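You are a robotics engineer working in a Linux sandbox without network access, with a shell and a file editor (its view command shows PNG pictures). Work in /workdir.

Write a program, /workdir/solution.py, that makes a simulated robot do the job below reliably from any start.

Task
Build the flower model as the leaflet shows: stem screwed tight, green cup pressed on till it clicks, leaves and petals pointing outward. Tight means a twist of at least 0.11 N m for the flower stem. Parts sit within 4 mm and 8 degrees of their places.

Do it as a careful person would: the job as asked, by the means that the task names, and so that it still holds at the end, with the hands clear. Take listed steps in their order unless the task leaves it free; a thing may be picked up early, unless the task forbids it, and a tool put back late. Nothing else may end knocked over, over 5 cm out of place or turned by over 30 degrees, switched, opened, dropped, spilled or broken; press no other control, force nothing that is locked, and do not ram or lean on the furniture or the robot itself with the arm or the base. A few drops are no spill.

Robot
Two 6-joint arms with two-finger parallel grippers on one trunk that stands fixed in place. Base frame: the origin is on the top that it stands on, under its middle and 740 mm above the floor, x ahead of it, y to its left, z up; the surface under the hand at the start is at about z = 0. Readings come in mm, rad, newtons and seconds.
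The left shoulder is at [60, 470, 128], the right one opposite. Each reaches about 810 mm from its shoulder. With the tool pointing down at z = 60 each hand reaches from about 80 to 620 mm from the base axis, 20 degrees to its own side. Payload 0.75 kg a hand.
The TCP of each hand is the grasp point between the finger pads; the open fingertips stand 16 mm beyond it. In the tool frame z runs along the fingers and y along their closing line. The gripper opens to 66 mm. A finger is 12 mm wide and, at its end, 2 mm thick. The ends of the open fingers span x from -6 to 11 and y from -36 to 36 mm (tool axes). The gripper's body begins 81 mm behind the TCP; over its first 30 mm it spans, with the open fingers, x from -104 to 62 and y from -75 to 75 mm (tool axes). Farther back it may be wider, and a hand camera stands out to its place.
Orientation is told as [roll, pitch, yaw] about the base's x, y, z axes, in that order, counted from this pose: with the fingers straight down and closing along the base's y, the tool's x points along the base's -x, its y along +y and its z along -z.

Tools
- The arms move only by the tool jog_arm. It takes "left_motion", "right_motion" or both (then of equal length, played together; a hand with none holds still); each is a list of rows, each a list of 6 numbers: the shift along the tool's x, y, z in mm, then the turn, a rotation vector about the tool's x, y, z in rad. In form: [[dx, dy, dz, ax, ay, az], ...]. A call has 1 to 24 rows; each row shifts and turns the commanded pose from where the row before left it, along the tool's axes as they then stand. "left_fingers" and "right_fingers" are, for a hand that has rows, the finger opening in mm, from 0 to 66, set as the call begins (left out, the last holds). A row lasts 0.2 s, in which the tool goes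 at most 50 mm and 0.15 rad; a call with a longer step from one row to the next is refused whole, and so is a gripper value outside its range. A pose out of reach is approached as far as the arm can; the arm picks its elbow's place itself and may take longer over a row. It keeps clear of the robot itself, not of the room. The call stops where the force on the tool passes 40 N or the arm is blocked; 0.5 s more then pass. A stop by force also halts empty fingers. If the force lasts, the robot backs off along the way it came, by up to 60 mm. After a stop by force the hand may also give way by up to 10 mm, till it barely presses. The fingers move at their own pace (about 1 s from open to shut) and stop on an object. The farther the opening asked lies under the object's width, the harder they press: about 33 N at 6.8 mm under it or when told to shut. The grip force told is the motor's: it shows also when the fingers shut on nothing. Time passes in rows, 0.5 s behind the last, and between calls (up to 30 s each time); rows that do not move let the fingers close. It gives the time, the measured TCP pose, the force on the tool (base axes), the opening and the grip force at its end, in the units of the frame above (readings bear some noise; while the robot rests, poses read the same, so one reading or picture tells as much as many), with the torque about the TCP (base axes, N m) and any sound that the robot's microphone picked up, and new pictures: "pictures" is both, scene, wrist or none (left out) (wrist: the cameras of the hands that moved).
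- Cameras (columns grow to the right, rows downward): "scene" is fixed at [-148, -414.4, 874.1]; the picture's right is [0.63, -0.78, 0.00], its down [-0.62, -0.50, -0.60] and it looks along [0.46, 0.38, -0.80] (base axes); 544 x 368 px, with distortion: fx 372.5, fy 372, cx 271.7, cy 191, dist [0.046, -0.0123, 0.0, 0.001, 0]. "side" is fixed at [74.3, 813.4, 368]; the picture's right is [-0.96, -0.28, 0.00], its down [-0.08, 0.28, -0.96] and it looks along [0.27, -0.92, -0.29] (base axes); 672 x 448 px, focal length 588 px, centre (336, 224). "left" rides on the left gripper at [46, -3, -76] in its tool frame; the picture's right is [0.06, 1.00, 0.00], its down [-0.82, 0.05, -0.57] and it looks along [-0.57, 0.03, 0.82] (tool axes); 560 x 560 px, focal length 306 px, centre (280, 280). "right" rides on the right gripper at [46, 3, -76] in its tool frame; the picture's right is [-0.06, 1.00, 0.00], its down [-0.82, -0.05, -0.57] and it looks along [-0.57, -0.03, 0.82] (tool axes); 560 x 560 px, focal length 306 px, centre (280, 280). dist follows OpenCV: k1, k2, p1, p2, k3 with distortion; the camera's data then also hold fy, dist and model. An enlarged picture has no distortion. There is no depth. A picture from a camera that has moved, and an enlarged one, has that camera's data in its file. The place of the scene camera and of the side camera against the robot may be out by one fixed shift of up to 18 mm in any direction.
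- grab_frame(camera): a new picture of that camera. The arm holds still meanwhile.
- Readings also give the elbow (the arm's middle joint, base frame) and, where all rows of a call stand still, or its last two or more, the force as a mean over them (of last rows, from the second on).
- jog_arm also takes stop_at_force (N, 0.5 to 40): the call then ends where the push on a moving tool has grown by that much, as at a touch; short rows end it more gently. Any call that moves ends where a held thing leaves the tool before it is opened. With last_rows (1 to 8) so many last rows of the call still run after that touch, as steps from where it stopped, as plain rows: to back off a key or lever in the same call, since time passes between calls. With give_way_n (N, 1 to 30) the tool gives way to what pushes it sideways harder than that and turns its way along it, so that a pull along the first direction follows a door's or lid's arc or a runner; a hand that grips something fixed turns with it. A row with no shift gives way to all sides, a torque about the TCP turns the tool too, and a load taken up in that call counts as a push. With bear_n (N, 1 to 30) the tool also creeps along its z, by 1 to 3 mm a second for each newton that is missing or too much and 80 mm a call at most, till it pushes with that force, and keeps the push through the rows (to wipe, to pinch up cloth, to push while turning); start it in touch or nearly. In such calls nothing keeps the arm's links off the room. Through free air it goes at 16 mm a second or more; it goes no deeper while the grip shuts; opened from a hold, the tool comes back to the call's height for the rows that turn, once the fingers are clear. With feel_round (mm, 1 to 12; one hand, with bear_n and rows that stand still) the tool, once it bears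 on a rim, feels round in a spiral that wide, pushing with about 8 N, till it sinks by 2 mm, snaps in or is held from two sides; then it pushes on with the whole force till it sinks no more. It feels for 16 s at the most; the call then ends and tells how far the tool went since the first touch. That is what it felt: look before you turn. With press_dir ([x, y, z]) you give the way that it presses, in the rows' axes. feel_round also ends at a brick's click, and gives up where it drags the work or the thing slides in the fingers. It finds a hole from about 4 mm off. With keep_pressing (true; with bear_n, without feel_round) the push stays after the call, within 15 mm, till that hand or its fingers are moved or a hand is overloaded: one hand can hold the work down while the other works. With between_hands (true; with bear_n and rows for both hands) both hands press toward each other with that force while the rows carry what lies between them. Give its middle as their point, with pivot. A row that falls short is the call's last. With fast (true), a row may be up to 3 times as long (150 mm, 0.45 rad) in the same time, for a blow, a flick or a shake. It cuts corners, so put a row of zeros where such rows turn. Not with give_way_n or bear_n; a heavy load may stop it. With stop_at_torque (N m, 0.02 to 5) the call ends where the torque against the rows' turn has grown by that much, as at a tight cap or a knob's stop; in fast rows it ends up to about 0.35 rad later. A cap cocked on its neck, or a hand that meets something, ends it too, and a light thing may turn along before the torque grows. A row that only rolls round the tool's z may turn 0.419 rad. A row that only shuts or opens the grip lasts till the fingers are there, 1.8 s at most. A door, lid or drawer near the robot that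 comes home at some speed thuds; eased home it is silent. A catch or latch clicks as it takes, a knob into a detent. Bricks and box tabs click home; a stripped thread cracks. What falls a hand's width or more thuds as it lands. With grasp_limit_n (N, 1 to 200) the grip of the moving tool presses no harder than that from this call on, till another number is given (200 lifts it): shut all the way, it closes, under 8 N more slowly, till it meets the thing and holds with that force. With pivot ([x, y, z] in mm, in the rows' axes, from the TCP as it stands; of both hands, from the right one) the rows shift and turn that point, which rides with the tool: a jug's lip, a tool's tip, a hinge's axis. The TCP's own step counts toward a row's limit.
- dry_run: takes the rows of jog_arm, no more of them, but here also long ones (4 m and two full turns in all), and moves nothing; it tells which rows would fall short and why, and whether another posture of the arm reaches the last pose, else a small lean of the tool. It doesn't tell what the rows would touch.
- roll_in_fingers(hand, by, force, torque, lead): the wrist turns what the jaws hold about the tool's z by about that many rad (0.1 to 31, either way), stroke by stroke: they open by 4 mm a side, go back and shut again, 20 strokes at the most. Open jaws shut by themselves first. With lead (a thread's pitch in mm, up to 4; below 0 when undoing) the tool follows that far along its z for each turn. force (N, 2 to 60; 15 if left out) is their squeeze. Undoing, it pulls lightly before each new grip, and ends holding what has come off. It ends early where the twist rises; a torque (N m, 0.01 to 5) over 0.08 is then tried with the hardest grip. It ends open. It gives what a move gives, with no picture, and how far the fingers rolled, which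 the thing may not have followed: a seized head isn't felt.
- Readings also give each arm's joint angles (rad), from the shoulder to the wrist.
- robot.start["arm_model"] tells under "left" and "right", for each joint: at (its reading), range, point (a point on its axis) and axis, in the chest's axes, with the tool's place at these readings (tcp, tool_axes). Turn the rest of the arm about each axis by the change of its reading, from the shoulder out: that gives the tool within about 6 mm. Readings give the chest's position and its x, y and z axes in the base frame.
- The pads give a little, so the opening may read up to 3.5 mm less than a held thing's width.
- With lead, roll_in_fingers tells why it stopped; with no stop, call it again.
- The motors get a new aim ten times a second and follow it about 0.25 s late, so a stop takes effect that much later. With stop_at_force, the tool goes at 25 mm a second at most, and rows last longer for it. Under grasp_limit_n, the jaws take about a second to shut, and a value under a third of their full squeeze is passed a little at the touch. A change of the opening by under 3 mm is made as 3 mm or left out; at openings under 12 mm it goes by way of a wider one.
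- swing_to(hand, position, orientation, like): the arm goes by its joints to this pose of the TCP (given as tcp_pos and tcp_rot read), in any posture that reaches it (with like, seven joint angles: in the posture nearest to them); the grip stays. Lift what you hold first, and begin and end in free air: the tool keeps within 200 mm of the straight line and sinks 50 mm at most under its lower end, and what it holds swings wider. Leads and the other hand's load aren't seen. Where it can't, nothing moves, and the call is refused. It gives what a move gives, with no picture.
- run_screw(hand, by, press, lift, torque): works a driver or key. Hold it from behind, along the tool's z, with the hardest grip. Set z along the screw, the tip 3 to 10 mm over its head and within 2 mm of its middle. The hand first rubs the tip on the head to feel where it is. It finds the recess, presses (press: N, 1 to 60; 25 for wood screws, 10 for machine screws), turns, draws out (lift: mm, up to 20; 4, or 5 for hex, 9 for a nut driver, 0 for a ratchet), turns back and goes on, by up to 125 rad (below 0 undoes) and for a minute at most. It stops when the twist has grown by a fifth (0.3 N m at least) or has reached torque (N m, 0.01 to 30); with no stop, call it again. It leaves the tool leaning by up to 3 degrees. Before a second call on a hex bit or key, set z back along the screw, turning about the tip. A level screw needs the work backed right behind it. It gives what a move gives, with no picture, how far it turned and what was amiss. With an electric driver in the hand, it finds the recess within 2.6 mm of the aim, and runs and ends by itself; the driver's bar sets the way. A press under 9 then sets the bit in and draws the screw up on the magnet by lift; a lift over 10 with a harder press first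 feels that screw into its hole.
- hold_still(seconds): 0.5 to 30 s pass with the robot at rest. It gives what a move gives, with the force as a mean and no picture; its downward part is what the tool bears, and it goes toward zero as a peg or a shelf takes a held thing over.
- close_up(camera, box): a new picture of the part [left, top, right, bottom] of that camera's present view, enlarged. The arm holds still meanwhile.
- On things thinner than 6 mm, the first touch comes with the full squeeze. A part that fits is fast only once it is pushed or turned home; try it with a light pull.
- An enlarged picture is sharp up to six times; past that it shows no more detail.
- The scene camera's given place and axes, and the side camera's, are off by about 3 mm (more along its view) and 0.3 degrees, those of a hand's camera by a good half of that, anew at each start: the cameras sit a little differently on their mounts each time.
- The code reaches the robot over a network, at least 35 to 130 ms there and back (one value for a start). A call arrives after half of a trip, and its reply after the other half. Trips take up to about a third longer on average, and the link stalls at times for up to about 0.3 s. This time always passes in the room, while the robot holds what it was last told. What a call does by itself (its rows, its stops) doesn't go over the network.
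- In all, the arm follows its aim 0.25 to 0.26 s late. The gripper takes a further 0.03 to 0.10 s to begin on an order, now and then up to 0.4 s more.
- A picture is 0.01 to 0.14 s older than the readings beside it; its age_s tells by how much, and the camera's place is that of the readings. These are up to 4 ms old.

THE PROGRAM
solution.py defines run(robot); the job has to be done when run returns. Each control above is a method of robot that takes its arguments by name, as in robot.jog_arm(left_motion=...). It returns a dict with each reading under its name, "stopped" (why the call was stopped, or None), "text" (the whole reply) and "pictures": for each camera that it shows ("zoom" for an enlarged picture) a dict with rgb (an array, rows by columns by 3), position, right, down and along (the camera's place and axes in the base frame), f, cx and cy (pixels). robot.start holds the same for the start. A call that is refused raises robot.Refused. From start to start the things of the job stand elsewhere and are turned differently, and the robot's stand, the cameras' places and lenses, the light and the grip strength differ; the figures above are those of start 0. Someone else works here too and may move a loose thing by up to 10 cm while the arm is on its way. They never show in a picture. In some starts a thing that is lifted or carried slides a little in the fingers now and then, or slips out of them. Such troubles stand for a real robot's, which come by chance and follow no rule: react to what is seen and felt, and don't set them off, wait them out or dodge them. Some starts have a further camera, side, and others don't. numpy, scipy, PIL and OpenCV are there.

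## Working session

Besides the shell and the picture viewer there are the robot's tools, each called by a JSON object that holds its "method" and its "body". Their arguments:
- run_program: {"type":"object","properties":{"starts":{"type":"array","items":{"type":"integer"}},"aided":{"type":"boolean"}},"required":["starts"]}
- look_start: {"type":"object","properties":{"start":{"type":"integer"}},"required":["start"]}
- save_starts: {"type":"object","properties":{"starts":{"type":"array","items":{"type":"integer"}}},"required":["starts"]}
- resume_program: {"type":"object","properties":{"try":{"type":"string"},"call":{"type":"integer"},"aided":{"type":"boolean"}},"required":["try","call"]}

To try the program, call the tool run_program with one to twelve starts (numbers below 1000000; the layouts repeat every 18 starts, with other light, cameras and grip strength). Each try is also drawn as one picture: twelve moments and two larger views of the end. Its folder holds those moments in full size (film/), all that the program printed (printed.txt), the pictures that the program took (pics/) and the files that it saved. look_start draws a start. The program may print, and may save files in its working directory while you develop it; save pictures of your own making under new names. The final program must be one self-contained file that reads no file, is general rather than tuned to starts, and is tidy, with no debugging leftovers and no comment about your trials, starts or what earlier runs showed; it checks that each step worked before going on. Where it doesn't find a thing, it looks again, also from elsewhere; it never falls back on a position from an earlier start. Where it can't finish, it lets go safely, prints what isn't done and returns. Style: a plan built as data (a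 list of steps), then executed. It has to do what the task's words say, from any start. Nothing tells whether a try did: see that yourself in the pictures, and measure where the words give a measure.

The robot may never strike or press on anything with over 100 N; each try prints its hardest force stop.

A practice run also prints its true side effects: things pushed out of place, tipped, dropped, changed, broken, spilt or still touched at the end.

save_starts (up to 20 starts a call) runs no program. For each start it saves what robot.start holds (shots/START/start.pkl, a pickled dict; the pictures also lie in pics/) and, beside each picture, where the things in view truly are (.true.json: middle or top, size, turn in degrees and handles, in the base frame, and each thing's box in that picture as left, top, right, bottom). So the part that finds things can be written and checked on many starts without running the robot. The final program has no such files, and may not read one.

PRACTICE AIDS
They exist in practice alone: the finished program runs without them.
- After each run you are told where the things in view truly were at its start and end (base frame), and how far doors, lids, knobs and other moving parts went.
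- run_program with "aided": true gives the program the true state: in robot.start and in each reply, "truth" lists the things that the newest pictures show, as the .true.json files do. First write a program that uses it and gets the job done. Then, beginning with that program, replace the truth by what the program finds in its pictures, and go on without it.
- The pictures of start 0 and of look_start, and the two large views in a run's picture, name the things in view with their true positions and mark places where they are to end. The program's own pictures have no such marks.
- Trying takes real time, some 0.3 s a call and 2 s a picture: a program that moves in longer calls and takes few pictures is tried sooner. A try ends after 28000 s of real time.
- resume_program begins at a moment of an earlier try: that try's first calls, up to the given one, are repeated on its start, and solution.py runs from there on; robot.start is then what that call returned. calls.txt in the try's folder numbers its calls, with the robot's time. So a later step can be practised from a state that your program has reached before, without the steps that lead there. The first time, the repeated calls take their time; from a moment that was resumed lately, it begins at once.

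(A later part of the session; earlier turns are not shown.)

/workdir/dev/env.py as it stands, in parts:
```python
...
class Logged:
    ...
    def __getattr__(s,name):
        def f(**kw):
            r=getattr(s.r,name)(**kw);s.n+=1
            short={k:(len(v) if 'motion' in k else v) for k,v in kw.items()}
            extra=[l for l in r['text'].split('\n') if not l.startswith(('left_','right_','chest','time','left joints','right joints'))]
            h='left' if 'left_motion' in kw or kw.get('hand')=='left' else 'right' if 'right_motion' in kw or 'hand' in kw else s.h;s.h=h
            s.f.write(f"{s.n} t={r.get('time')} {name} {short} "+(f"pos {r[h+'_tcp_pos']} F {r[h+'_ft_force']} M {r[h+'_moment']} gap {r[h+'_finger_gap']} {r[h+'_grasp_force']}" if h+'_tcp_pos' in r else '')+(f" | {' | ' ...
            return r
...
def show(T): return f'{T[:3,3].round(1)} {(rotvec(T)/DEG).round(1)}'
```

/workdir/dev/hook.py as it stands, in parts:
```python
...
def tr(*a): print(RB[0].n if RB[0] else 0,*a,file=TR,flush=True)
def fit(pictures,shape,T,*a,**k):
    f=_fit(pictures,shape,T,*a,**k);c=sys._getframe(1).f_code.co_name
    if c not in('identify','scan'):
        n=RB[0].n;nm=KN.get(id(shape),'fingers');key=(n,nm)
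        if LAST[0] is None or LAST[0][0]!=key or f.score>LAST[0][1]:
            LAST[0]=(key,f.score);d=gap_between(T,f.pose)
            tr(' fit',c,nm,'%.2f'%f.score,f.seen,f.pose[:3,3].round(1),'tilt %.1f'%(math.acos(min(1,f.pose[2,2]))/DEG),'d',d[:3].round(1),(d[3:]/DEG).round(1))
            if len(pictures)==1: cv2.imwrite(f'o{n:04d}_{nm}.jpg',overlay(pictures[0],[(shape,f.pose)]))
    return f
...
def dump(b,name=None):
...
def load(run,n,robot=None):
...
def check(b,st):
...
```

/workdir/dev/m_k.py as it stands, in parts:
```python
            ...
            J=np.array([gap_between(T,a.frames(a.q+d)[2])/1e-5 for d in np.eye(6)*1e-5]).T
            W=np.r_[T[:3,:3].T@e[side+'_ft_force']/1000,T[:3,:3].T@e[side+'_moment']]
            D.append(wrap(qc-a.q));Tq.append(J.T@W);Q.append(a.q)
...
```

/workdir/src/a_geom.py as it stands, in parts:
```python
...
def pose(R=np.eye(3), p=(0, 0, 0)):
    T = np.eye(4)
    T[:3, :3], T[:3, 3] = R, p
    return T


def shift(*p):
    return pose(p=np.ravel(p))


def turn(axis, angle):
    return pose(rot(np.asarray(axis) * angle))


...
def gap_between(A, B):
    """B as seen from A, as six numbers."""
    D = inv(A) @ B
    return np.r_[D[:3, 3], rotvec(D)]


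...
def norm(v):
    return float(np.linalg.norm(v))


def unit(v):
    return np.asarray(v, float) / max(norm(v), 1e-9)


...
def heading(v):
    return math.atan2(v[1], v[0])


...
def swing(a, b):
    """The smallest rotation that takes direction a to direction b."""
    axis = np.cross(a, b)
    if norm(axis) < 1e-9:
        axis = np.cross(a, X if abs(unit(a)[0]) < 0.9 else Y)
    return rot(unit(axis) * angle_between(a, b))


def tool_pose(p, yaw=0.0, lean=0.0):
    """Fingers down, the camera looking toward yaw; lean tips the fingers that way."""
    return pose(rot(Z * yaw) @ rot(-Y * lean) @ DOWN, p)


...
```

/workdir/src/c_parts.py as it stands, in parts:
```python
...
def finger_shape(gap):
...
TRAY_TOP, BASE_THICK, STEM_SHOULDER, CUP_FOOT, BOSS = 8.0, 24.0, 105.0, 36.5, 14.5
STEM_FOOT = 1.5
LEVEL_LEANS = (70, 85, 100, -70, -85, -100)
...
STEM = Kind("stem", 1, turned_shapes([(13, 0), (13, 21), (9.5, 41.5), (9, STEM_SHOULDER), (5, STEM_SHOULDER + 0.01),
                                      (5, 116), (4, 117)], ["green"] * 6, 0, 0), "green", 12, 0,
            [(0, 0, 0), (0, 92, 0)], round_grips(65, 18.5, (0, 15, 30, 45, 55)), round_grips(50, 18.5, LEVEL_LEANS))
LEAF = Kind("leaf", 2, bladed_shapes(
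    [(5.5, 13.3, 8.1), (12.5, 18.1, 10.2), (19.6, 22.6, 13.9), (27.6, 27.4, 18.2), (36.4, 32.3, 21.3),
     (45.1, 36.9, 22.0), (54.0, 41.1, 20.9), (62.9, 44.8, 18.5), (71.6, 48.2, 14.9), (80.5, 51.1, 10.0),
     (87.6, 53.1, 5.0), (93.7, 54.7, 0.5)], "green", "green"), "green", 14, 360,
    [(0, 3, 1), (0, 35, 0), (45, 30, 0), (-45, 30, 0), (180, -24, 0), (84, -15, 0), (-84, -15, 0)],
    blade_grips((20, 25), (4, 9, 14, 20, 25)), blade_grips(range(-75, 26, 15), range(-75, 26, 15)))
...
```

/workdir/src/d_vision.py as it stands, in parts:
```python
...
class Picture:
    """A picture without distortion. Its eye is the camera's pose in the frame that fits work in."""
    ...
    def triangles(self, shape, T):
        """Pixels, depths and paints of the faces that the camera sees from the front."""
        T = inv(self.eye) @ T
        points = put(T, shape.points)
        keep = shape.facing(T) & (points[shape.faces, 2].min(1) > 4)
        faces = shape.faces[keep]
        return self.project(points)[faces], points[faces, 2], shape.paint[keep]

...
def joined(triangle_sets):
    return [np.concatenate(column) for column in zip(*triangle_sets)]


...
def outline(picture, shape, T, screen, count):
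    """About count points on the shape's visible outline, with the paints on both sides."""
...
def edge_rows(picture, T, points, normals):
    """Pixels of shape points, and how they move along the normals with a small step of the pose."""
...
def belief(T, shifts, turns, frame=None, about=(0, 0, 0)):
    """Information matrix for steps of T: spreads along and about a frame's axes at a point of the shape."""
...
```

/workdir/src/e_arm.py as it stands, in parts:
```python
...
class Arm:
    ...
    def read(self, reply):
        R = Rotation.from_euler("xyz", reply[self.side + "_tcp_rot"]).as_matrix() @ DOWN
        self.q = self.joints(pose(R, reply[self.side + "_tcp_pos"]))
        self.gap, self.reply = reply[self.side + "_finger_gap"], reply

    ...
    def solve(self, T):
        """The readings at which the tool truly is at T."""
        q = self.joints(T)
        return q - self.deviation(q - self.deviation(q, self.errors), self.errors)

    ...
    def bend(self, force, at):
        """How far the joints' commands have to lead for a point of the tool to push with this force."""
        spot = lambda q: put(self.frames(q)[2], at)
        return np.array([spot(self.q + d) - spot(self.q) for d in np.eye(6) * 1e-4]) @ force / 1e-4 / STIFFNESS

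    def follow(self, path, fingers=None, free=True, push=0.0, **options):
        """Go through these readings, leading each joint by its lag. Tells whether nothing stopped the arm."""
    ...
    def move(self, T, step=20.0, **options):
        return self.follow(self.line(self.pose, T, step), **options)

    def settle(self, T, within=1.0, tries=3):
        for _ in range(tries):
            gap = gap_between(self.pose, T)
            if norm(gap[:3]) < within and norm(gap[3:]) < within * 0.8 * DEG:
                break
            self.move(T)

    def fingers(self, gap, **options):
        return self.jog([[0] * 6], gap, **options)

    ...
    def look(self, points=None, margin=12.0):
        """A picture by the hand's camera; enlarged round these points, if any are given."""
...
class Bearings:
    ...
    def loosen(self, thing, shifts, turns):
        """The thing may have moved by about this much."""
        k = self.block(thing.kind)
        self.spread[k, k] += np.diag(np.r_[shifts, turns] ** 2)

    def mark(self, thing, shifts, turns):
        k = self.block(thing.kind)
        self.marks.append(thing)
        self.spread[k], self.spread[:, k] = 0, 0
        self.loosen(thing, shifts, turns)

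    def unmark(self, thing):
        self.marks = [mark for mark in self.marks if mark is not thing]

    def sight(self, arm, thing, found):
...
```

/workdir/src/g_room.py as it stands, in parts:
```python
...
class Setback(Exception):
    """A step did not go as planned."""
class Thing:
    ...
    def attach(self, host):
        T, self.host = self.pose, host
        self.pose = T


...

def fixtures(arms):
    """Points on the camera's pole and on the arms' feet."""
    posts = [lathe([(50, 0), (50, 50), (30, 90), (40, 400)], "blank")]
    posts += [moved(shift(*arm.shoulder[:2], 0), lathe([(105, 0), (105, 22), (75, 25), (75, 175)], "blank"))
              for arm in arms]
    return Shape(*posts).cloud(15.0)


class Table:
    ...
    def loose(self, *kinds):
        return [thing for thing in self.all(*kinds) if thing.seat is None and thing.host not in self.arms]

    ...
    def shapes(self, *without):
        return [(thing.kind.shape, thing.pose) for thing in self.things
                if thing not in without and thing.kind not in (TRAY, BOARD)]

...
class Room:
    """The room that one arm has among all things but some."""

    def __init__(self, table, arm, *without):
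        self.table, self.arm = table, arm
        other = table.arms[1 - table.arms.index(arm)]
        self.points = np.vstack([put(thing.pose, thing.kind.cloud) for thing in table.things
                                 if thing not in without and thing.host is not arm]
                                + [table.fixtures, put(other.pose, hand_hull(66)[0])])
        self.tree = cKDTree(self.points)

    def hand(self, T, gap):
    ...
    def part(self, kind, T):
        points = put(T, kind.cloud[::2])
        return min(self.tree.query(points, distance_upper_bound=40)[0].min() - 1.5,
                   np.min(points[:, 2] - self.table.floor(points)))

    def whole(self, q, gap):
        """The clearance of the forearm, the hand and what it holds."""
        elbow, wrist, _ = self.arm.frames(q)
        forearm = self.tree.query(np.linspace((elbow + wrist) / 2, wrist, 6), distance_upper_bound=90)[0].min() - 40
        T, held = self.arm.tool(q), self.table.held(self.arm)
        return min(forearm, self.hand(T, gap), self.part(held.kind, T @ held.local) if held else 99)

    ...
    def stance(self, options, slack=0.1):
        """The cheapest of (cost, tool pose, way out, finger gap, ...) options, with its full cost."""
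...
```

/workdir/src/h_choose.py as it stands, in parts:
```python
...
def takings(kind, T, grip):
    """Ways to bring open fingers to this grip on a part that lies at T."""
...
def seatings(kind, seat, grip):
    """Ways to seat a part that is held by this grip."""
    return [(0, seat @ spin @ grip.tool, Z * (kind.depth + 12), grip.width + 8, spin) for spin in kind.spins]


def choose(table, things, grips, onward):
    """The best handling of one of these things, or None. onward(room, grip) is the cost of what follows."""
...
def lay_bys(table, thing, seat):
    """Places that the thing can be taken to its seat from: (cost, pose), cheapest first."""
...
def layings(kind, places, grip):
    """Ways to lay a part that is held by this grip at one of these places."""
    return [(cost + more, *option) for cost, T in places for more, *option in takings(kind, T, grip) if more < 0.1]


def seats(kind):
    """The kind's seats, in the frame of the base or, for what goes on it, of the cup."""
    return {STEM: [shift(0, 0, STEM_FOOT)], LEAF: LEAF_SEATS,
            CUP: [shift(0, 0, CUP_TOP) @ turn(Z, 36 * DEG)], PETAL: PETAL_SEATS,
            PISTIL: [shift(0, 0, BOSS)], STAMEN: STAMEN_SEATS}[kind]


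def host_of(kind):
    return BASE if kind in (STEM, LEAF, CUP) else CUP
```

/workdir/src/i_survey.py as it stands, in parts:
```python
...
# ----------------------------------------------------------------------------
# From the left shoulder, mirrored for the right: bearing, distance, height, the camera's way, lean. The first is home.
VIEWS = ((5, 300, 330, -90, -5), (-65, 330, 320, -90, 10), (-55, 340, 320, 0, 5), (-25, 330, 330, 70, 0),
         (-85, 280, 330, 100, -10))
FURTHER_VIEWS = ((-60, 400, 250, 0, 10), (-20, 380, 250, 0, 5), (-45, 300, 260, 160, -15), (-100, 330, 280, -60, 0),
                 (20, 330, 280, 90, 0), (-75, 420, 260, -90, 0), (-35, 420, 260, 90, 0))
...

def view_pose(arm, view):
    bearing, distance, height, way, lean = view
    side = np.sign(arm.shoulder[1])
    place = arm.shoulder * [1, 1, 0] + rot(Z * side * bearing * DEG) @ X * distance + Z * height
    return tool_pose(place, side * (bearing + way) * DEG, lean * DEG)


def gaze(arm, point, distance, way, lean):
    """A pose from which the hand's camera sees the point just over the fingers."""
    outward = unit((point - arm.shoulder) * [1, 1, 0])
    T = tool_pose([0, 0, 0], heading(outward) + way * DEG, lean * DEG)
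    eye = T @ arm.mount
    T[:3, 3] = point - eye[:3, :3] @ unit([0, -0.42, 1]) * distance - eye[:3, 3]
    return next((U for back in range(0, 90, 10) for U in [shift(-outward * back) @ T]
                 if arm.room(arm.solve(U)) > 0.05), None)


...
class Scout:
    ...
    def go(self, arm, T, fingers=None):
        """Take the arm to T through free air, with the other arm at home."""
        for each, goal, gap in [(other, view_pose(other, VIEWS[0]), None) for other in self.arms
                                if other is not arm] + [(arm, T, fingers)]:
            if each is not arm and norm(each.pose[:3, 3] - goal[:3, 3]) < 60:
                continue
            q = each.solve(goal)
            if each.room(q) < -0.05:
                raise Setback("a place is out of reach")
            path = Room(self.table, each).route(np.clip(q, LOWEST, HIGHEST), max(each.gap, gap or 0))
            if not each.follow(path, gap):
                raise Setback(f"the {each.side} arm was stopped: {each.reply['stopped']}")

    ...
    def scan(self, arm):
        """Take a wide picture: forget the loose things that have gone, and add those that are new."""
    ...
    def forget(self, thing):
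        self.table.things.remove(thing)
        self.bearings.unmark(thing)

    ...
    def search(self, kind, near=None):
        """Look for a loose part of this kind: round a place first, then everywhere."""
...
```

```bash
cd /workdir; cat > src/j_handle.py <<'E'


# ----------------------------------------------------------------------------
# Taking parts up and laying them down.
# ----------------------------------------------------------------------------
def centred(kind, local):
    """How a part that lay so between the open fingers sits in them once they have shut."""
    pad = put(inv(local), TIPS - 5 * Z)
    axis = local[:3, 1] if kind.period == 360 else local[:3, 2]
    goal = Y * np.sign(axis[1]) if kind.period == 360 else axis * [1, 0, 1]
    pad = pad * [1, 0, 1] if kind.period == 360 else pad * Z
    at = put(local, pad)
    return shift(at * [1, 0, 1]) @ pose(swing(axis, goal)) @ shift(-at) @ local


class Handler(Scout):
    def steer(self, arm, T, step=20.0, **options):
        if not arm.move(T, step, **options):
            raise Setback(f"the {arm.side} arm was stopped: {arm.reply['stopped']}")

    def grip_of(self, arm):
        """The grip in which the arm has its part."""
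        thing = self.table.held(arm)
        return Grip(inv(thing.local), thing.kind.grips[0].width, 0.0)

    def holds(self, arm):
        return self.grip_of(arm).width - 5.5 < arm.gap < self.grip_of(arm).width + 6

    def line_up(self, plan):
        """Bring the open fingers round the part, looking at it on the way. Gives the pose to grip in."""
        arm, thing, tool, opening = plan.arm, plan.thing, plan.tool, plan.opening
        self.go(arm, tool @ shift(0, 0, -APPROACH), opening)
        self.scan(arm)
        back = APPROACH
        for _ in range(6):
            if thing not in self.table.things or not self.sight(arm, thing, 6 if back == APPROACH else 3):
                self.lose(thing, thing.middle)
                raise Setback(f"the {thing.kind.name} is not where it was")
            options = list(takings(thing.kind, thing.pose, plan.grip))
            turned = [norm(gap_between(tool, option[1])[3:]) for option in options]
            _, option = Room(self.table, arm, thing).stance(
                [option for option, angle in zip(options, turned) if angle < min(turned) + 1e-6], 0.05)
            if option is None:
                raise Setback(f"the {thing.kind.name} cannot be taken as planned")
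            change = gap_between(tool @ shift(TIPS), option[1] @ shift(TIPS))
            tool, opening = option[1], option[3]
            if norm(change[:3]) > 12 or norm(change[3:]) > 12 * DEG:
                back = APPROACH
                self.go(arm, tool @ shift(0, 0, -back), opening)
            elif back == APPROACH:
                self.steer(arm, tool @ shift(0, 0, -back), fingers=opening)
                back = 18.0
                self.steer(arm, tool @ shift(0, 0, -back), 10)
            else:
                arm.settle(tool @ shift(0, 0, -back), 1.2, 1)
                self.steer(arm, tool, 5)
                arm.settle(tool, 0.8, 2)
                return tool
        raise Setback(f"the {thing.kind.name} is hard to make out")

    def take(self, plan):
        arm, thing = plan.arm, plan.thing
        thing.failures += 1
        self.line_up(plan)
        local = inv(arm.pose) @ thing.pose
        arm.fingers(0, grasp_limit_n=200)
        thing.host, thing.local = arm, centred(thing.kind, local)
        self.bearings.unmark(thing)
        if not self.holds(arm):
            self.let_go(arm, plan.opening, -APPROACH * arm.pose[:3, 2])
            raise Setback(f"the fingers missed the {thing.kind.name}")
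        self.steer(arm, shift(0, 0, thing.kind.depth + 16) @ arm.pose, 6)
        self.examine(arm)
        thing.failures -= 1

    def examine(self, arm):
        """See how the held part sits in the fingers."""
        thing = self.table.held(arm)
        if not self.holds(arm):
            raise Setback(f"the {thing.kind.name} has slipped out")
        shape, T = thing.kind.shape, thing.pose
        picture = arm.look(put(T, shape.points), 10)
        pad = shift(TIPS - 5 * Z)
        prior = belief(T, (3, 0.5, 3), np.array([1.5, 10, 1.5]) * DEG, arm.pose, (inv(thing.local) @ pad)[:3, 3])
        best = fit([picture], shape, T, 4, prior)
        for angle, slide in ((0, 6), (12, 0), (-12, 0), (12, 6), (-12, 6), (25, 3), (-25, 3), (0, 12), (40, 3), (-40, 3)):
            if best.score > 0.7:
                break
            start = arm.pose @ pad @ shift(0, 0, slide) @ turn(Y, angle * DEG) @ inv(pad) @ thing.local
            best = max(best, fit([picture], shape, start, 4, prior), key=lambda found: found.score)
        if best.score > 0.45 and best.seen >= 20:
            thing.pose = best.pose

    def let_go(self, arm, opening, way):
        thing = self.table.held(arm)
        if thing:
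            thing.attach(None)
        arm.fingers(opening)
        self.steer(arm, shift(way) @ arm.pose, 8)

    def lose(self, thing, near):
        """The thing is not where it was thought to be: look for it."""
        if thing in self.table.things:
            self.forget(thing)
        self.search(thing.kind, near)

    def lay_down(self, arm, places):
        """Lay the held part at the best of these (cost, pose) places, and look where it has come to rest."""
        thing, room = self.table.held(arm), Room(self.table, arm)
        _, option = room.stance(layings(thing.kind, places, self.grip_of(arm)), 0.06)
        if option is None:
            raise Setback(f"there is no place to lay the {thing.kind.name}")
        _, tool, out, opening, _ = option
        self.go(arm, shift(0, 0, 30) @ tool)
        self.steer(arm, shift(0, 0, 6) @ tool, 8)
        self.steer(arm, tool, 3)
        self.let_go(arm, opening, out)
        if not self.sight(arm, thing, 8):
            self.lose(thing, thing.middle)

    def fetch(self, kind, seat):
        """Take up a part of this kind so that it can be seated, laying it down first if need be. Gives the arm."""
        for _ in range(3):
            if not self.table.loose(kind):
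                self.search(kind)
            things = self.table.loose(kind)
            if not things:
                raise Setback(f"no {kind.name} is to be seen")
            plan = choose(self.table, things, kind.grips, lambda room, grip: room.stance(seatings(kind, seat, grip))[0])
            if plan:
                self.take(plan)
                return plan.arm
            places = lay_bys(self.table, things[0], seat)
            plan = choose(self.table, things, kind.all_grips,
                          lambda room, grip: room.stance(layings(kind, places, grip))[0])
            if not plan:
                break
            self.take(plan)
            self.lay_down(plan.arm, places)
        raise Setback(f"no {kind.name} can be taken to its seat")
E
cat > src/k_build.py <<'E'


# ----------------------------------------------------------------------------
# Building.
# ----------------------------------------------------------------------------
class Builder(Handler):
    def doubt(self, arm, T, host, point):
        """How uncertain a point of the host would be after a look from T."""
        lens = arm.robot.start["pictures"][arm.side]
        held = self.table.held(arm)
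        picture = Picture(lens, T @ arm.mount)
        screens = [(finger_shape(arm.gap), T), *self.table.shapes(host, held)]
        screens += [(held.kind.shape, T @ held.local)] if held else []
        line = outline(picture, host.kind.bare, host.pose, joined([picture.triangles(*s) for s in screens]), 80)
        if line is None or len(line.uv) < 25:
            return math.inf
        J = edge_rows(picture, host.pose, line.points, line.normals)[1]
        H = belief(host.pose, (6, 6, 2), np.array([1, 1, 5]) * DEG) + J.T @ J * 0.1
        A = np.c_[np.eye(3), np.cross(np.eye(3), point).T]
        return math.sqrt(np.trace(A @ np.linalg.solve(H, A.T)))

    def view_seat(self, arm, host, seat, tool):
        """Look at the host from near this pose, past the fingers and what they hold."""
        room, views = Room(self.table, arm), []
        for up in (0, 30, 70, 120):
            for x, y in ((0, 0), (-45, 0), (-90, 0), (0, 55), (0, -55), (-45, 100), (-45, -100), (50, 0)):
                offset = Z * up + x * unit(np.cross(tool[:3, 1], -Z)) + y * tool[:3, 1]
                q = arm.solve(shift(offset) @ tool)
                if arm.room(q) > 0.03 and room.whole(q, arm.gap) > (14 if offset.any() else 5):
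                    views.append((self.doubt(arm, shift(offset) @ tool, host, seat[:3, 3]) + norm(offset) / 120, offset))
        for cost, offset in sorted(views, key=lambda view: view[0])[:3]:
            self.go(arm, shift(offset) @ tool)
            self.bearings.loosen(host, (2, 2, 0.3), np.array([0.15, 0.15, 1.5]) * DEG)
            if self.sight(arm, host):
                return
        raise Setback(f"the {host.kind.name} is not where it was")

    def next_seat(self, kind):
        """The free seat that is farthest from the arm that has the parts on its side."""
        host = self.table.one(host_of(kind))
        taken = [thing.seat for thing in self.table.all(kind)]
        shoulder = self.arms[kind is not PETAL].shoulder
        return host, max((k for k in range(kind.count) if k not in taken),
                         key=lambda k: norm((host.pose @ seats(kind)[k])[:3, 3] - shoulder))

    def fit_part(self, kind):
        host, number = self.next_seat(kind)
        seat = seats(kind)[number]
        arm = self.fetch(kind, host.pose @ seat)
        thing = self.table.held(arm)
        _, option = Room(self.table, arm).stance(seatings(kind, host.pose @ seat, self.grip_of(arm)), 0.04)
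        if option is None:
            raise Setback(f"the {kind.name} sits wrongly in the fingers")
        spin = option[4]
        self.view_seat(arm, host, seat, shift(0, 0, kind.depth + 12) @ option[1])
        self.insert(arm, thing, host, seat @ spin)
        self.let_go(arm, option[3], Z * 35)
        thing.seat = number
        thing.attach(host)
        self.sight(arm, thing, 3)
        tr("SEATED", kind.name, show(inv(host.pose @ seat @ spin) @ thing.pose))
        if kind is CUP:
            thing.attach(None)
            self.bearings.unmark(host)
            self.bearings.mark(thing, (1.5, 1.5, 1), np.array([0.7, 0.7, 1]) * DEG)
            host.attach(thing)

    def insert(self, arm, thing, host, seat):
        depth = thing.kind.depth
        tool = lambda *p: host.pose @ seat @ shift(*p) @ inv(thing.local)
        place = lambda: (inv(host.pose @ seat) @ thing.pose @ shift(0, 0, -depth))[:3, 3] + depth * Z
        push = lambda force: arm.bend(-Z * force, put(thing.local, [0, 0, 0]))
        self.go(arm, tool(0, 0, depth + 12))
        self.examine(arm)
        self.steer(arm, tool(0, 0, depth + 4), 4)
        arm.settle(tool(0, 0, depth + 4), 0.6)
        tr("over", place().round(1))
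        self.steer(arm, tool(0, 0, depth - 2), 1.5, push=push(3))
        tr("touch", place().round(1))
        for radii in ((0.5, 2.8), (2.8, 4.5)):
            if place()[2] < depth - 3:
                break
            path = [arm.solve(tool(*(rot(Z * k * math.pi / 4) @ X * r + Z * (depth - 2))))
                    for k, r in enumerate(np.linspace(*radii, 24))]
            arm.follow(path, push=push(3))
            tr("spiral", place().round(1))
        for force in (6, 6, 10, 14, 18, 22, 26, 30):
            x, y, z = place()
            ok = arm.move(tool(x, y, max(z - 2, -1)), 2, push=push(force))
            tr("push", force, place().round(1), ok, arm.reply[arm.side + "_ft_force"], arm.gap)
        arm.move(arm.pose @ shift(0, 0, -0.1), push=0.0, free=False)
        tr("relaxed", place().round(1))

    def screw(self):
        base, stem = self.table.one(BASE), self.table.one(STEM)
        arm = min(self.arms, key=lambda each: norm(each.shoulder - base.middle))
        at = lambda roll, z=85: tool_pose(base.pose[:3, 3] + z * Z, heading(base.middle - arm.shoulder) - roll)
        self.go(arm, at(-2.2, 150), 34)
        self.bearings.loosen(base, (2, 2, 0.3), np.array([0.15, 0.15, 1.5]) * DEG)
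        self.sight(arm, base)
        for stroke in range(12):
            self.steer(arm, at(-2.2), 10) if stroke == 0 else arm.follow([arm.solve(at(-2.2))])
            arm.settle(at(-2.2), 0.7)
            self.sight(arm, stem, 3)
            tr("stem", show(stem.local))
            arm.fingers(0, grasp_limit_n=15)
            for roll in np.linspace(-2.2, 2.2, 5)[1:]:
                arm.follow([arm.solve(at(roll, 84.5))], push=arm.bend(-Z * 2, np.zeros(3)))
                twist = -arm.reply[arm.side + "_moment"][2]
                tr("  twist", twist, ((arm.aim - arm.q)[5] / DEG).round(2), (arm.pose[:3, 3] - base.pose[:3, 3]).round(1), arm.reply[arm.side + "_grasp_force"])
                if abs(twist) > 0.12:
                    break
            if abs(twist) > 0.12:
                break
            arm.fingers(34)
        for force in (20, 25, 30):
            arm.jog([[0, 0, 0, 0, 0, 0]] * 3, 0, grasp_limit_n=force)
            arm.jog([[0, 0, 0, 0, 0, 0.05]] * 3)
            arm.aim = arm.aim + [0, 0, 0, 0, 0, 0.15]
            tr("  final", force, arm.reply[arm.side + "_moment"], ((arm.aim - arm.q)[5] / DEG).round(2), arm.reply[arm.side + "_grasp_force"])
        arm.fingers(34)
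        self.steer(arm, shift(0, 0, 65) @ arm.pose, 12)
        self.sight(arm, stem, 3)
        tr("stem", show(stem.local))
        stem.local = seats(STEM)[0]
E
cat > solution.py <<'E'
exec(open('/workdir/dev/hook.py').read())
def run(robot):
    b=load('021_start0',80,robot)
    for t in b.table.all(STAMEN): b.forget(t)
    b.search(STAMEN);print(check(b,0));dump(b,'s')
    b.fit_part(STEM);dump(b,'stem');b.screw();dump(b,'screwed')
E
```

```text
(no output)
```

{"method": "resume_program", "body": {"try": "021_start0", "call": 80}}

```text
start 0: the program ran to its end; ended at 275 s after 115 calls; force stops 0; side effects: none; picture: runs/023_start0/film.png
truly, at the start (base frame, mm): flower model base middle [338.0, -11.0, 26.0], turned 87.0 degrees; model petal middle [213.0, 347.0, 5.0], turned 25.0 degrees; model petal middle [345.0, 284.0, 35.0], turned -90.0 degrees; model petal middle [430.0, 284.0, 35.0], turned -90.0 degrees; model petal middle [300.0, 164.0, 35.0], turned -90.0 degrees; model petal middle [390.0, 164.0, 35.0], turned -90.0 degrees; model leaf middle [460.0, -340.0, 41.0], turned -90.0 degrees; model leaf middle [341.0, -431.0, 3.0], turned -166.0 degrees; model stamen middle [253.0, -195.0, 44.0], turned -90.0 degrees; model stamen middle [253.0, -237.0, 44.0], turned -90.0 degrees; model stamen middle [253.0, -279.0, 44.0], turned -90.0 degrees; model stamen middle [253.0, -321.0, 44.0], turned -90.0 degrees; model stamen middle [253.0, -363.0, 44.0], turned -90.0 degrees; model pistil middle [278.0, -137.0, 47.0], turned 37.0 degrees; flower stem middle [305.0, -230.0, 67.0], turned -90.0 degrees; sepal cup middle [400.0, -195.0, 34.0], turned -90.0 degrees
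truly, at the end (base frame, mm): flower model base middle [338.0, -11.0, 26.0], turned 86.0 degrees; model petal middle [213.0, 347.0, 5.0], turned 25.0 degrees; model petal middle [345.0, 284.0, 35.0], turned -90.0 degrees; model petal middle [430.0, 284.0, 35.0], turned -90.0 degrees; model petal middle [300.0, 164.0, 35.0], turned -90.0 degrees; model petal middle [390.0, 164.0, 35.0], turned -90.0 degrees; model leaf middle [460.0, -340.0, 41.0], turned -90.0 degrees; model leaf middle [341.0, -431.0, 3.0], turned -166.0 degrees; model stamen middle [253.0, -195.0, 44.0], turned -90.0 degrees; model stamen middle [253.0, -237.0, 44.0], turned -90.0 degrees; model stamen middle [253.0, -279.0, 44.0], turned -90.0 degrees; model stamen middle [253.0, -321.0, 44.0], turned -90.0 degrees; model stamen middle [253.0, -363.0, 44.0], turned -90.0 degrees; model pistil middle [278.0, -137.0, 47.0], turned 37.0 degrees; flower stem middle [338.0, -11.0, 91.0], turned -149.0 degrees; sepal cup middle [400.0, -195.0, 34.0], turned -90.0 degrees
 base(-0,-1,0) cup(7,-2,-2) leaf(2,-3,-6 t1 y-0) stem(-0,-1,-1) peta(1,-1,-2 t-0 y-0) peta(1,-2,-2 t-0 y-0) pist(0,-1,-1) leaf(-1,-2,-6 t-0 y-1) peta(0,-1,-1 t1 y-0) peta(-1,-2,1 t-0 y-1) peta(1,-0,1 t0 y-1) tray[345. -32.]/-0.1 leaflet[522.  36.]/-1.6 stam(4,1,2) stam(5,1,3) stam(5,0,4) stam(5,0,3) stam(4,3,-1) missing []
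```

```bash
cd /workdir; sed -n '/STATE s$/,$p' runs/023_start0/trace.txt | cut -c1-140
```

```text
87 STATE s
90  fit spot stem 0.96 202 [ 306.3 -230.7    9.5] tilt 1.1 d [1.8 0.3 2.1] [ 0.6 -1.  -3.2]
93  fit spot stem 0.93 216 [ 307.1 -230.2    8.2] tilt 1.3 d [ 0.7  0.6 -1.3] [ 0.2 -0.2 -3.3]
98  fit examine stem 0.95 197 [ 304.7 -230.8   34.4] tilt 0.8 d [-0.6 -1.5  0.3] [-0.8  0.1 -0.6]
100  fit spot base 0.83 219 [338.  -11.6  33.9] tilt 0.8 d [0.3 0.2 1.8] [ 0.2  0.9 -0.1]
102  fit examine stem 0.97 199 [338.4 -13.6  52.4] tilt 0.4 d [-0.2  0.1 -0.1] [0.  0.1 0.1]
106 over [-1.2  2.  16.5]
107 touch [ 0.7 -0.5  3.1]
108 push 6 [0.6 0.2 2.9] True [10.8, 14.1, 6.4] 16.7
109 push 6 [0.5 0.3 2.8] True [4.7, 6.8, 16.8] 16.7
110 push 10 [0.4 0.5 2.8] True [-3.2, -5.4, 14.1] 16.7
111 push 14 [0.5 0.4 2.8] True [-3.6, -6.4, 17.9] 16.7
112 push 18 [0.5 0.5 2.7] True [-5.6, -9.0, 19.5] 16.7
113 push 22 [0.8 0.2 2.7] True [3.3, 3.7, 25.6] 16.7
114 push 26 [0.6 0.3 1.9] True [6.5, 10.6, 20.7] 16.7
115 push 30 [1.2 0.7 0.7] True [-1.1, 0.1, 28.6] 16.7
116 relaxed [1.  0.5 0.6]
119  fit spot stem 0.98 214 [338.3 -11.5  36.9] tilt 0.1 d [-0.6 -0.4  2.2] [-0.5  0.2  2.4]
119 SEATED stem [0.4 0.  2.8] [-0.3  0.   2.4]
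119 STATE stem
122  fit spot base 0.82 294 [338.4 -10.5  32. ] tilt 0.3 d [ 0.3  0.6 -0.6] [ 0.2 -0.1 -0.1]
124  fit spot stem 1.00 234 [338.2 -11.3  36.9] tilt 0.2 d [ 0.1 -0.2  0.2] [ 0.1  0.2 -0.6]
124 stem [ 0.1 -0.6  4.5] [ -0.    0.2 -58.1]
126   twist -0.05 0.36 [ 0.1 -0.9 85.1] 12.8
127   twist -0.03 0.33 [ 0.5 -0.7 84.9] 12.5
128   twist -0.02 0.5 [ 0.6 -1.1 84.7] 12.8
129   twist -0.02 0.59 [ 0.5 -1.1 84.4] 12.6
136  fit spot stem 1.00 234 [338.3 -11.2  36.3] tilt 0.2 d [-0.   0.2 -0.5] [-0.   0.  -0.2]
136 stem [ 0.3 -0.4  4. ] [ -0.    0.3 -58.3]
138   twist -0.05 0.49 [ 0.2 -1.2 85.4] 12.6
139   twist -0.04 0.59 [ 0.2 -1.2 85.3] 12.5
140   twist -0.05 0.43 [-0. -1. 85.] 12.4
141   twist -0.06 0.57 [ 0.2 -0.5 85.1] 12.6
148  fit spot stem 1.00 234 [338.2 -11.7  35.3] tilt 0.2 d [ 0.4 -0.3 -1.1] [-0.  -0.  -1.3]
148 stem [ 0.2 -0.9  2.9] [ -0.1   0.3 -59.6]
150   twist -0.04 0.41 [ 1.2 -2.3 83.7] 12.6
151   twist -0.01 0.28 [-0.3 -2.5 83.5] 12.7
152   twist -0.05 0.25 [-0.3 -0.4 83.2] 16.6
153   twist -0.06 0.38 [-0.2 -0.1 83. ] 15.8
160  fit spot stem 1.00 232 [338.3 -11.1  34.4] tilt 0.3 d [-0.5  0.3 -0.9] [ 0.1  0.  -0.3]
160 stem [ 0.3 -0.3  2. ] [  0.1   0.3 -59.9]
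162   twist -0.01 0.63 [-0.3  0.3 86.9] 16.7
163   twist -0.05 0.76 [ 0.9 -0.  86.6] 15.8
164   twist -0.03 0.72 [ 1.4 -0.9 86.3] 16.0
165   twist -0.02 0.93 [ 1.1 -1.4 86. ] 16.0
172  fit spot stem 1.00 233 [338.3 -11.3  33.5] tilt 0.2 d [ 0.1 -0.1 -0.9] [-0.  -0.1  0.2]
172 stem [ 0.2 -0.5  1.1] [  0.    0.2 -59.7]
174   twist -0.03 0.54 [ 0.8 -1.1 84.9] 12.6
175   twist -0.03 0.26 [ 0.3 -0.8 84.3] 16.5
176   twist -0.06 0.38 [-0.1 -0.4 84.1] 16.4
177   twist -0.04 0.24 [ 0.2 -0.1 83.7] 16.0
182  fit spot stem 1.00 234 [338.3 -10.8  32.7] tilt 0.3 d [-0.4  0.2 -0.8] [0.  0.1 0.1]
182 stem [0.2 0.  0.3] [  0.1   0.3 -59.6]
184   twist -0.06 0.64 [ 0.5 -0.8 85.3] 12.4
185   twist -0.08 0.54 [ 0.5 -0.5 85. ] 12.2
186   twist -0.17 1.51 [ 1.  -0.7 84.9] 12.3
188   final 20 [-0.07, 0.02, 0.24] 1.59 19.1
190   final 25 [-0.3, 0.08, 0.23] 1.64 19.0
192   final 30 [-0.15, 0.04, 0.29] 1.95 32.9
195  fit spot stem 1.00 204 [338.2 -12.1  32.8] tilt 0.2 d [ 1.1 -0.7  0.2] [-0.2 -0.4 -0.8]
195 stem [ 0.2 -1.3  0.4] [ -0.3   0.1 -60.4]
195 STATE screwed
```

```bash
cd /workdir; sed -i 's/^STEM_FOOT = 1.5/STEM_FOOT = 0.3/' src/c_parts.py; python3 - <<'E'
s=open('/workdir/src/e_arm.py').read()
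s=s.replace('''            gap = gap_between(self.pose, T)
            if norm''','''            gap = gap_between(self.pose, T)
            tr("   settle", gap[:3].round(1), (gap[3:] / DEG).round(1), "dq", ((self.solve(T) - self.q) / DEG).round(2), "lead", ((self.aim - self.q) / DEG).round(2))
            if norm''')
open('/workdir/src/e_arm.py','w').write(s)
E
cat > solution.py <<'E'
exec(open('/workdir/dev/hook.py').read())
def run(robot):
    b=load('023_start0',195,robot);b.table.one(STEM).local=seats(STEM)[0]
    b.fit_part(LEAF);dump(b,'leaf')
E
```

```text
(no output)
```

{"method": "resume_program", "body": {"try": "023_start0", "call": 195}}

```text
start 0: the program crashed; ended at 275 s after 0 calls; force stops 0; side effects: none; picture: runs/024_start0/film.png
truly, at the start (base frame, mm): flower model base middle [338.0, -11.0, 26.0], turned 87.0 degrees; model petal middle [213.0, 347.0, 5.0], turned 25.0 degrees; model petal middle [345.0, 284.0, 35.0], turned -90.0 degrees; model petal middle [430.0, 284.0, 35.0], turned -90.0 degrees; model petal middle [300.0, 164.0, 35.0], turned -90.0 degrees; model petal middle [390.0, 164.0, 35.0], turned -90.0 degrees; model leaf middle [460.0, -340.0, 41.0], turned -90.0 degrees; model leaf middle [341.0, -431.0, 3.0], turned -166.0 degrees; model stamen middle [253.0, -195.0, 44.0], turned -90.0 degrees; model stamen middle [253.0, -237.0, 44.0], turned -90.0 degrees; model stamen middle [253.0, -279.0, 44.0], turned -90.0 degrees; model stamen middle [253.0, -321.0, 44.0], turned -90.0 degrees; model stamen middle [253.0, -363.0, 44.0], turned -90.0 degrees; model pistil middle [278.0, -137.0, 47.0], turned 37.0 degrees; flower stem middle [305.0, -230.0, 67.0], turned -90.0 degrees; sepal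 cup middle [400.0, -195.0, 34.0], turned -90.0 degrees
truly, at the end (base frame, mm): flower model base middle [338.0, -11.0, 26.0], turned 86.0 degrees; model petal middle [213.0, 347.0, 5.0], turned 25.0 degrees; model petal middle [345.0, 284.0, 35.0], turned -90.0 degrees; model petal middle [430.0, 284.0, 35.0], turned -90.0 degrees; model petal middle [300.0, 164.0, 35.0], turned -90.0 degrees; model petal middle [390.0, 164.0, 35.0], turned -90.0 degrees; model leaf middle [460.0, -340.0, 41.0], turned -90.0 degrees; model leaf middle [341.0, -431.0, 3.0], turned -166.0 degrees; model stamen middle [253.0, -195.0, 44.0], turned -90.0 degrees; model stamen middle [253.0, -237.0, 44.0], turned -90.0 degrees; model stamen middle [253.0, -279.0, 44.0], turned -90.0 degrees; model stamen middle [253.0, -321.0, 44.0], turned -90.0 degrees; model stamen middle [253.0, -363.0, 44.0], turned -90.0 degrees; model pistil middle [278.0, -137.0, 47.0], turned 37.0 degrees; flower stem middle [338.0, -11.0, 91.0], turned -149.0 degrees; sepal cup middle [400.0, -195.0, 34.0], turned -90.0 degrees
Traceback (most recent call last):
  File "solution.py", line 4, in run
    b.fit_part(LEAF);dump(b,'leaf')
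    ~~~~~~~~~~^^^^^^
  File "/workdir/src/k_build.py", line 49, in fit_part
    arm = self.fetch(kind, host.pose @ seat)
  File "/workdir/src/j_handle.py", line 140, in fetch
    raise Setback(f"no {kind.name} can be taken to its seat")
<run_path>.Setback: no leaf can be taken to its seat
```

```bash
cd /workdir; cat runs/024_start0/trace.txt | cut -c1-160; grep -v "| $" runs/024_start0/calls.log | grep '|' | cut -c1-250
```

```text
(no output)
```

```bash
cd /workdir; mkdir -p /tmp/w; cd /tmp/w; cat > /tmp/l.py <<'E'
exec(open('/workdir/dev/hook.py').read())
b=load('023_start0',195);tb=b.table
host,n=b.next_seat(LEAF);S=host.pose@seats(LEAF)[n];print(n,show(S))
th=tb.loose(LEAF);print([show(t.pose) for t in th])
for a in b.arms:
    r=Room(tb,a);print(a.side,show(a.pose),[round(r.stance(seatings(LEAF,S,g))[0],1) for g in LEAF.grips],[round(r.hand(S@g.tool,22),1) for g in LEAF.grips])
pl=lay_bys(tb,th[0],S);print(len(pl))
E
python3 /tmp/l.py
```

```text
0 [353.7  26.   32.4] [-0.  -0.2 67. ]
['[ 462.4 -297.9   17.2] [  2.6   3.2 -90.2]', '[ 386.8 -421.8    5.7] [  50.2    6.4 -159.7]']
left [361.  495.2 329.7] [-119.3 -129.8   -5. ] [inf, inf, inf, inf, inf, inf, inf] [np.float64(-13.2), np.float64(-3.6), np.float64(-22.9), np.float64(-26.7), np.float64(-26.7), np.float64(-11.4), np.float64(4.3)]
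right [336.1 -11.2 183.9] [ -46.6 -173.8   -0.1] [inf, inf, inf, inf, inf, inf, inf] [np.float64(4.5), np.float64(4.3), np.float64(2.8), np.float64(3.9), np.float64(4.1), np.float64(4.5), np.float64(4.3)]
0
```

```bash
cd /workdir; python3 - <<'E'
s=open('src/i_survey.py').read()
a=s.index('# From the left shoulder');b=s.index('FURTHER_VIEWS =')
views=s[a:b];s=s[:a]+s[b:]
a=s.index('def view_pose');b=s.index('def gaze');vp=s[a:b];s=s[:a]+s[b:]
s=s.replace("FURTHER_VIEWS =","VIEWS = (HOME, (-65, 330, 320, -90, 10), (-55, 340, 320, 0, 5), (-25, 330, 330, 70, 0), (-85, 280, 330, 100, -10))\nFURTHER_VIEWS =",1).replace("VIEWS[0]","HOME")
open('src/i_survey.py','w').write(s)
s=open('src/g_room.py').read()
s=s.replace("def fixtures(arms)","""# A view is counted from the left shoulder and mirrored for the right: bearing, distance, height, camera's way, lean.
HOME = (5, 300, 330, -90, -5)


"""+vp+"def fixtures(arms)").replace("put(other.pose, hand_hull","put(view_pose(other, HOME), hand_hull").replace("among all things but some.","among all things but some, while the other is at home.")
open('src/g_room.py','w').write(s)
E
cd /tmp/w; python3 /tmp/l.py | tail -3
```

```text
left [361.  495.2 329.7] [-119.3 -129.8   -5. ] [np.float64(0.6), np.float64(0.5), np.float64(5.5), np.float64(1.7), np.float64(0.6), np.float64(0.5), np.float64(0.5)] [np.float64(4.5), np.float64(4.3), np.float64(2.8), np.float64(3.9), np.float64(4.1), np.float64(4.5), np.float64(4.3)]
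right [336.1 -11.2 183.9] [ -46.6 -173.8   -0.1] [inf, inf, inf, inf, inf, inf, inf] [np.float64(4.5), np.float64(4.3), np.float64(2.8), np.float64(3.9), np.float64(4.1), np.float64(4.5), np.float64(4.3)]
290
```

{"method": "resume_program", "body": {"try": "023_start0", "call": 195}}

```text
start 0: the program ran to its end; ended at 337 s after 50 calls; force stops 0; side effects: none; picture: runs/025_start0/film.png
truly, at the start (base frame, mm): flower model base middle [338.0, -11.0, 26.0], turned 87.0 degrees; model petal middle [213.0, 347.0, 5.0], turned 25.0 degrees; model petal middle [345.0, 284.0, 35.0], turned -90.0 degrees; model petal middle [430.0, 284.0, 35.0], turned -90.0 degrees; model petal middle [300.0, 164.0, 35.0], turned -90.0 degrees; model petal middle [390.0, 164.0, 35.0], turned -90.0 degrees; model leaf middle [460.0, -340.0, 41.0], turned -90.0 degrees; model leaf middle [341.0, -431.0, 3.0], turned -166.0 degrees; model stamen middle [253.0, -195.0, 44.0], turned -90.0 degrees; model stamen middle [253.0, -237.0, 44.0], turned -90.0 degrees; model stamen middle [253.0, -279.0, 44.0], turned -90.0 degrees; model stamen middle [253.0, -321.0, 44.0], turned -90.0 degrees; model stamen middle [253.0, -363.0, 44.0], turned -90.0 degrees; model pistil middle [278.0, -137.0, 47.0], turned 37.0 degrees; flower stem middle [305.0, -230.0, 67.0], turned -90.0 degrees; sepal cup middle [400.0, -195.0, 34.0], turned -90.0 degrees
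truly, at the end (base frame, mm): flower model base middle [338.0, -11.0, 26.0], turned 86.0 degrees; model petal middle [213.0, 347.0, 5.0], turned 25.0 degrees; model petal middle [345.0, 284.0, 35.0], turned -90.0 degrees; model petal middle [430.0, 284.0, 35.0], turned -90.0 degrees; model petal middle [300.0, 164.0, 35.0], turned -90.0 degrees; model petal middle [390.0, 164.0, 34.0], turned -90.0 degrees; model leaf middle [376.0, 86.0, 46.0], turned 71.0 degrees; model leaf middle [341.0, -431.0, 3.0], turned -166.0 degrees; model stamen middle [253.0, -195.0, 44.0], turned -90.0 degrees; model stamen middle [253.0, -237.0, 44.0], turned -90.0 degrees; model stamen middle [253.0, -279.0, 44.0], turned -90.0 degrees; model stamen middle [253.0, -321.0, 44.0], turned -90.0 degrees; model stamen middle [253.0, -363.0, 44.0], turned -90.0 degrees; model pistil middle [278.0, -137.0, 47.0], turned 37.0 degrees; flower stem middle [338.0, -11.0, 91.0], turned -149.0 degrees; sepal cup middle [400.0, -195.0, 34.0], turned -90.0 degrees
```

```bash
cd /workdir; cat runs/025_start0/trace.txt | cut -c1-160; grep -v "| $" runs/025_start0/calls.log | grep '|' | cut -c1-250
```

```text
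198  fit spot leaf 0.99 277 [ 459.7 -295.2   22.4] tilt 3.0 d [-3.  -2.8  5. ] [-0.4 -0.8 -0.4]
201  fit spot leaf 0.96 276 [ 460.2 -295.1   22.9] tilt 2.9 d [-0.2  0.6  0.5] [ 0.5 -0.   0.1]
201    settle [-0.2 -0.7 -0.1] [-0.4 -0.4 -0.1] dq [ 0.27 -0.27  0.39 -0.61 -0.37  0.39] lead [-0.13 -0.31  0.12  0.1  -0.26 -0.12]
202    settle [ 0.3 -0.2  0.1] [ 0.  -0.2 -0. ] dq [ 0.13  0.05 -0.09 -0.23  0.13  0.23] lead [ 0.22 -0.3   0.08 -0.28 -0.28  0.29]
205  fit examine leaf 0.43 93 [ 459.6 -300.3   37.7] tilt 7.2 d [  5.2   0.5 -12.9] [ 0.4 -9.5 -0.2]
212  fit spot leaf 0.95 232 [ 102.8 -182.2   10.6] tilt 34.5 d [ 1.9 -0.1 -2.3] [-1.4 -0.4 -0.5]
216  fit spot leaf 0.99 213 [ 102.6 -178.6   12.6] tilt 35.1 d [1.2 2.1 3.3] [0.4 0.6 0.3]
219  fit spot leaf 1.00 194 [ 102.5 -178.4   10.9] tilt 34.8 d [ 1.1  0.2 -1.3] [ 0.2 -0.3  0.5]
219    settle [3.8 0.4 1.6] [0.2 0.4 0.1] dq [ 0.11  0.4  -0.18  0.39  0.24  0.05] lead [-0.13 -0.39 -0.78 -0.21 -0.35  0.05]
221    settle [-0.5  0.2 -0. ] [ 0.2  0.1 -0.1] dq [ 0.03  0.15 -0.43  0.37  0.42 -0.54] lead [-0.17 -0.43 -0.91  0.32 -0.29 -0.38]
224  fit examine leaf 0.83 161 [  99.3 -185.7   41. ] tilt 45.0 d [-5.8  0.1 -3.6] [ 1.  10.2 -1.1]
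226  fit spot base 0.94 89 [338.4 -11.1  32.8] tilt 0.3 d [ 0.3 -0.3  0.5] [ 0.1 -0.  -0.7]
228  fit examine leaf 0.79 163 [352.8  24.1  59.2] tilt 0.6 d [-0.2  0.1  0.1] [0.6 0.1 0.3]
229    settle [ 0.7  0.5 -0.8] [ 0.2 -0.1 -0.3] dq [ 0.17  0.08 -0.3  -0.2   0.37 -0.06] lead [ 0.22 -2.12  0.02  0.15 -0.22  0.1 ]
230    settle [ 0.7 -0.3  0.3] [ 0.  0. -0.] dq [ 0.04 -0.1   0.24  0.02 -0.12 -0.  ] lead [ 0.19 -0.49 -0.71 -0.2   0.11 -0.22]
231    settle [ 0.5  0.2 -0.4] [-0.3  0.1  0.1] dq [-0.03 -0.17  0.23  0.27 -0.22  0.04] lead [ 0.12 -2.2   0.18  0.04 -0.4  -0.18]
232 over [ 0.2  0.3 17.4]
233 touch [1.3 1.2 8.8]
234 push 6 [1.3 1.1 8.7] True [5.4, -10.6, 3.3] 12.4
235 push 6 [1.3 1.2 8.7] True [-1.8, 2.0, 11.5] 12.4
236 push 10 [1.3 1.  8.6] True [1.4, -1.3, 17.2] 12.4
237 push 14 [1.3 0.9 8.5] True [0.7, -0.4, 18.7] 12.4
238 push 18 [1.3 0.9 8.5] True [-1.7, 3.5, 19.6] 12.4
239 push 22 [1.3 0.9 8.5] True [0.4, -0.4, 25.2] 12.4
240 push 26 [1.4 0.8 8.5] True [1.8, -3.8, 30.5] 12.4
241 push 30 [1.5 0.7 8.2] True [0.2, -2.0, 32.7] 12.4
242 relaxed [1.4 0.6 8.3]
245  fit spot leaf 0.07 241 [356.3  31.9  39.6] tilt 0.4 d [ 5.1  0.3 -1.4] [ 0.1 -0.4 -1.1]
245  fit spot leaf 0.08 236 [356.1  33.5  40.8] tilt 0.3 d [ 4.8  5.3 -0.2] [ 0.1 -0.2 -6.5]
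245 SEATED leaf [1.5 0.6 8.3] [-0.1  0.1  0.4]
245 STATE leaf
```

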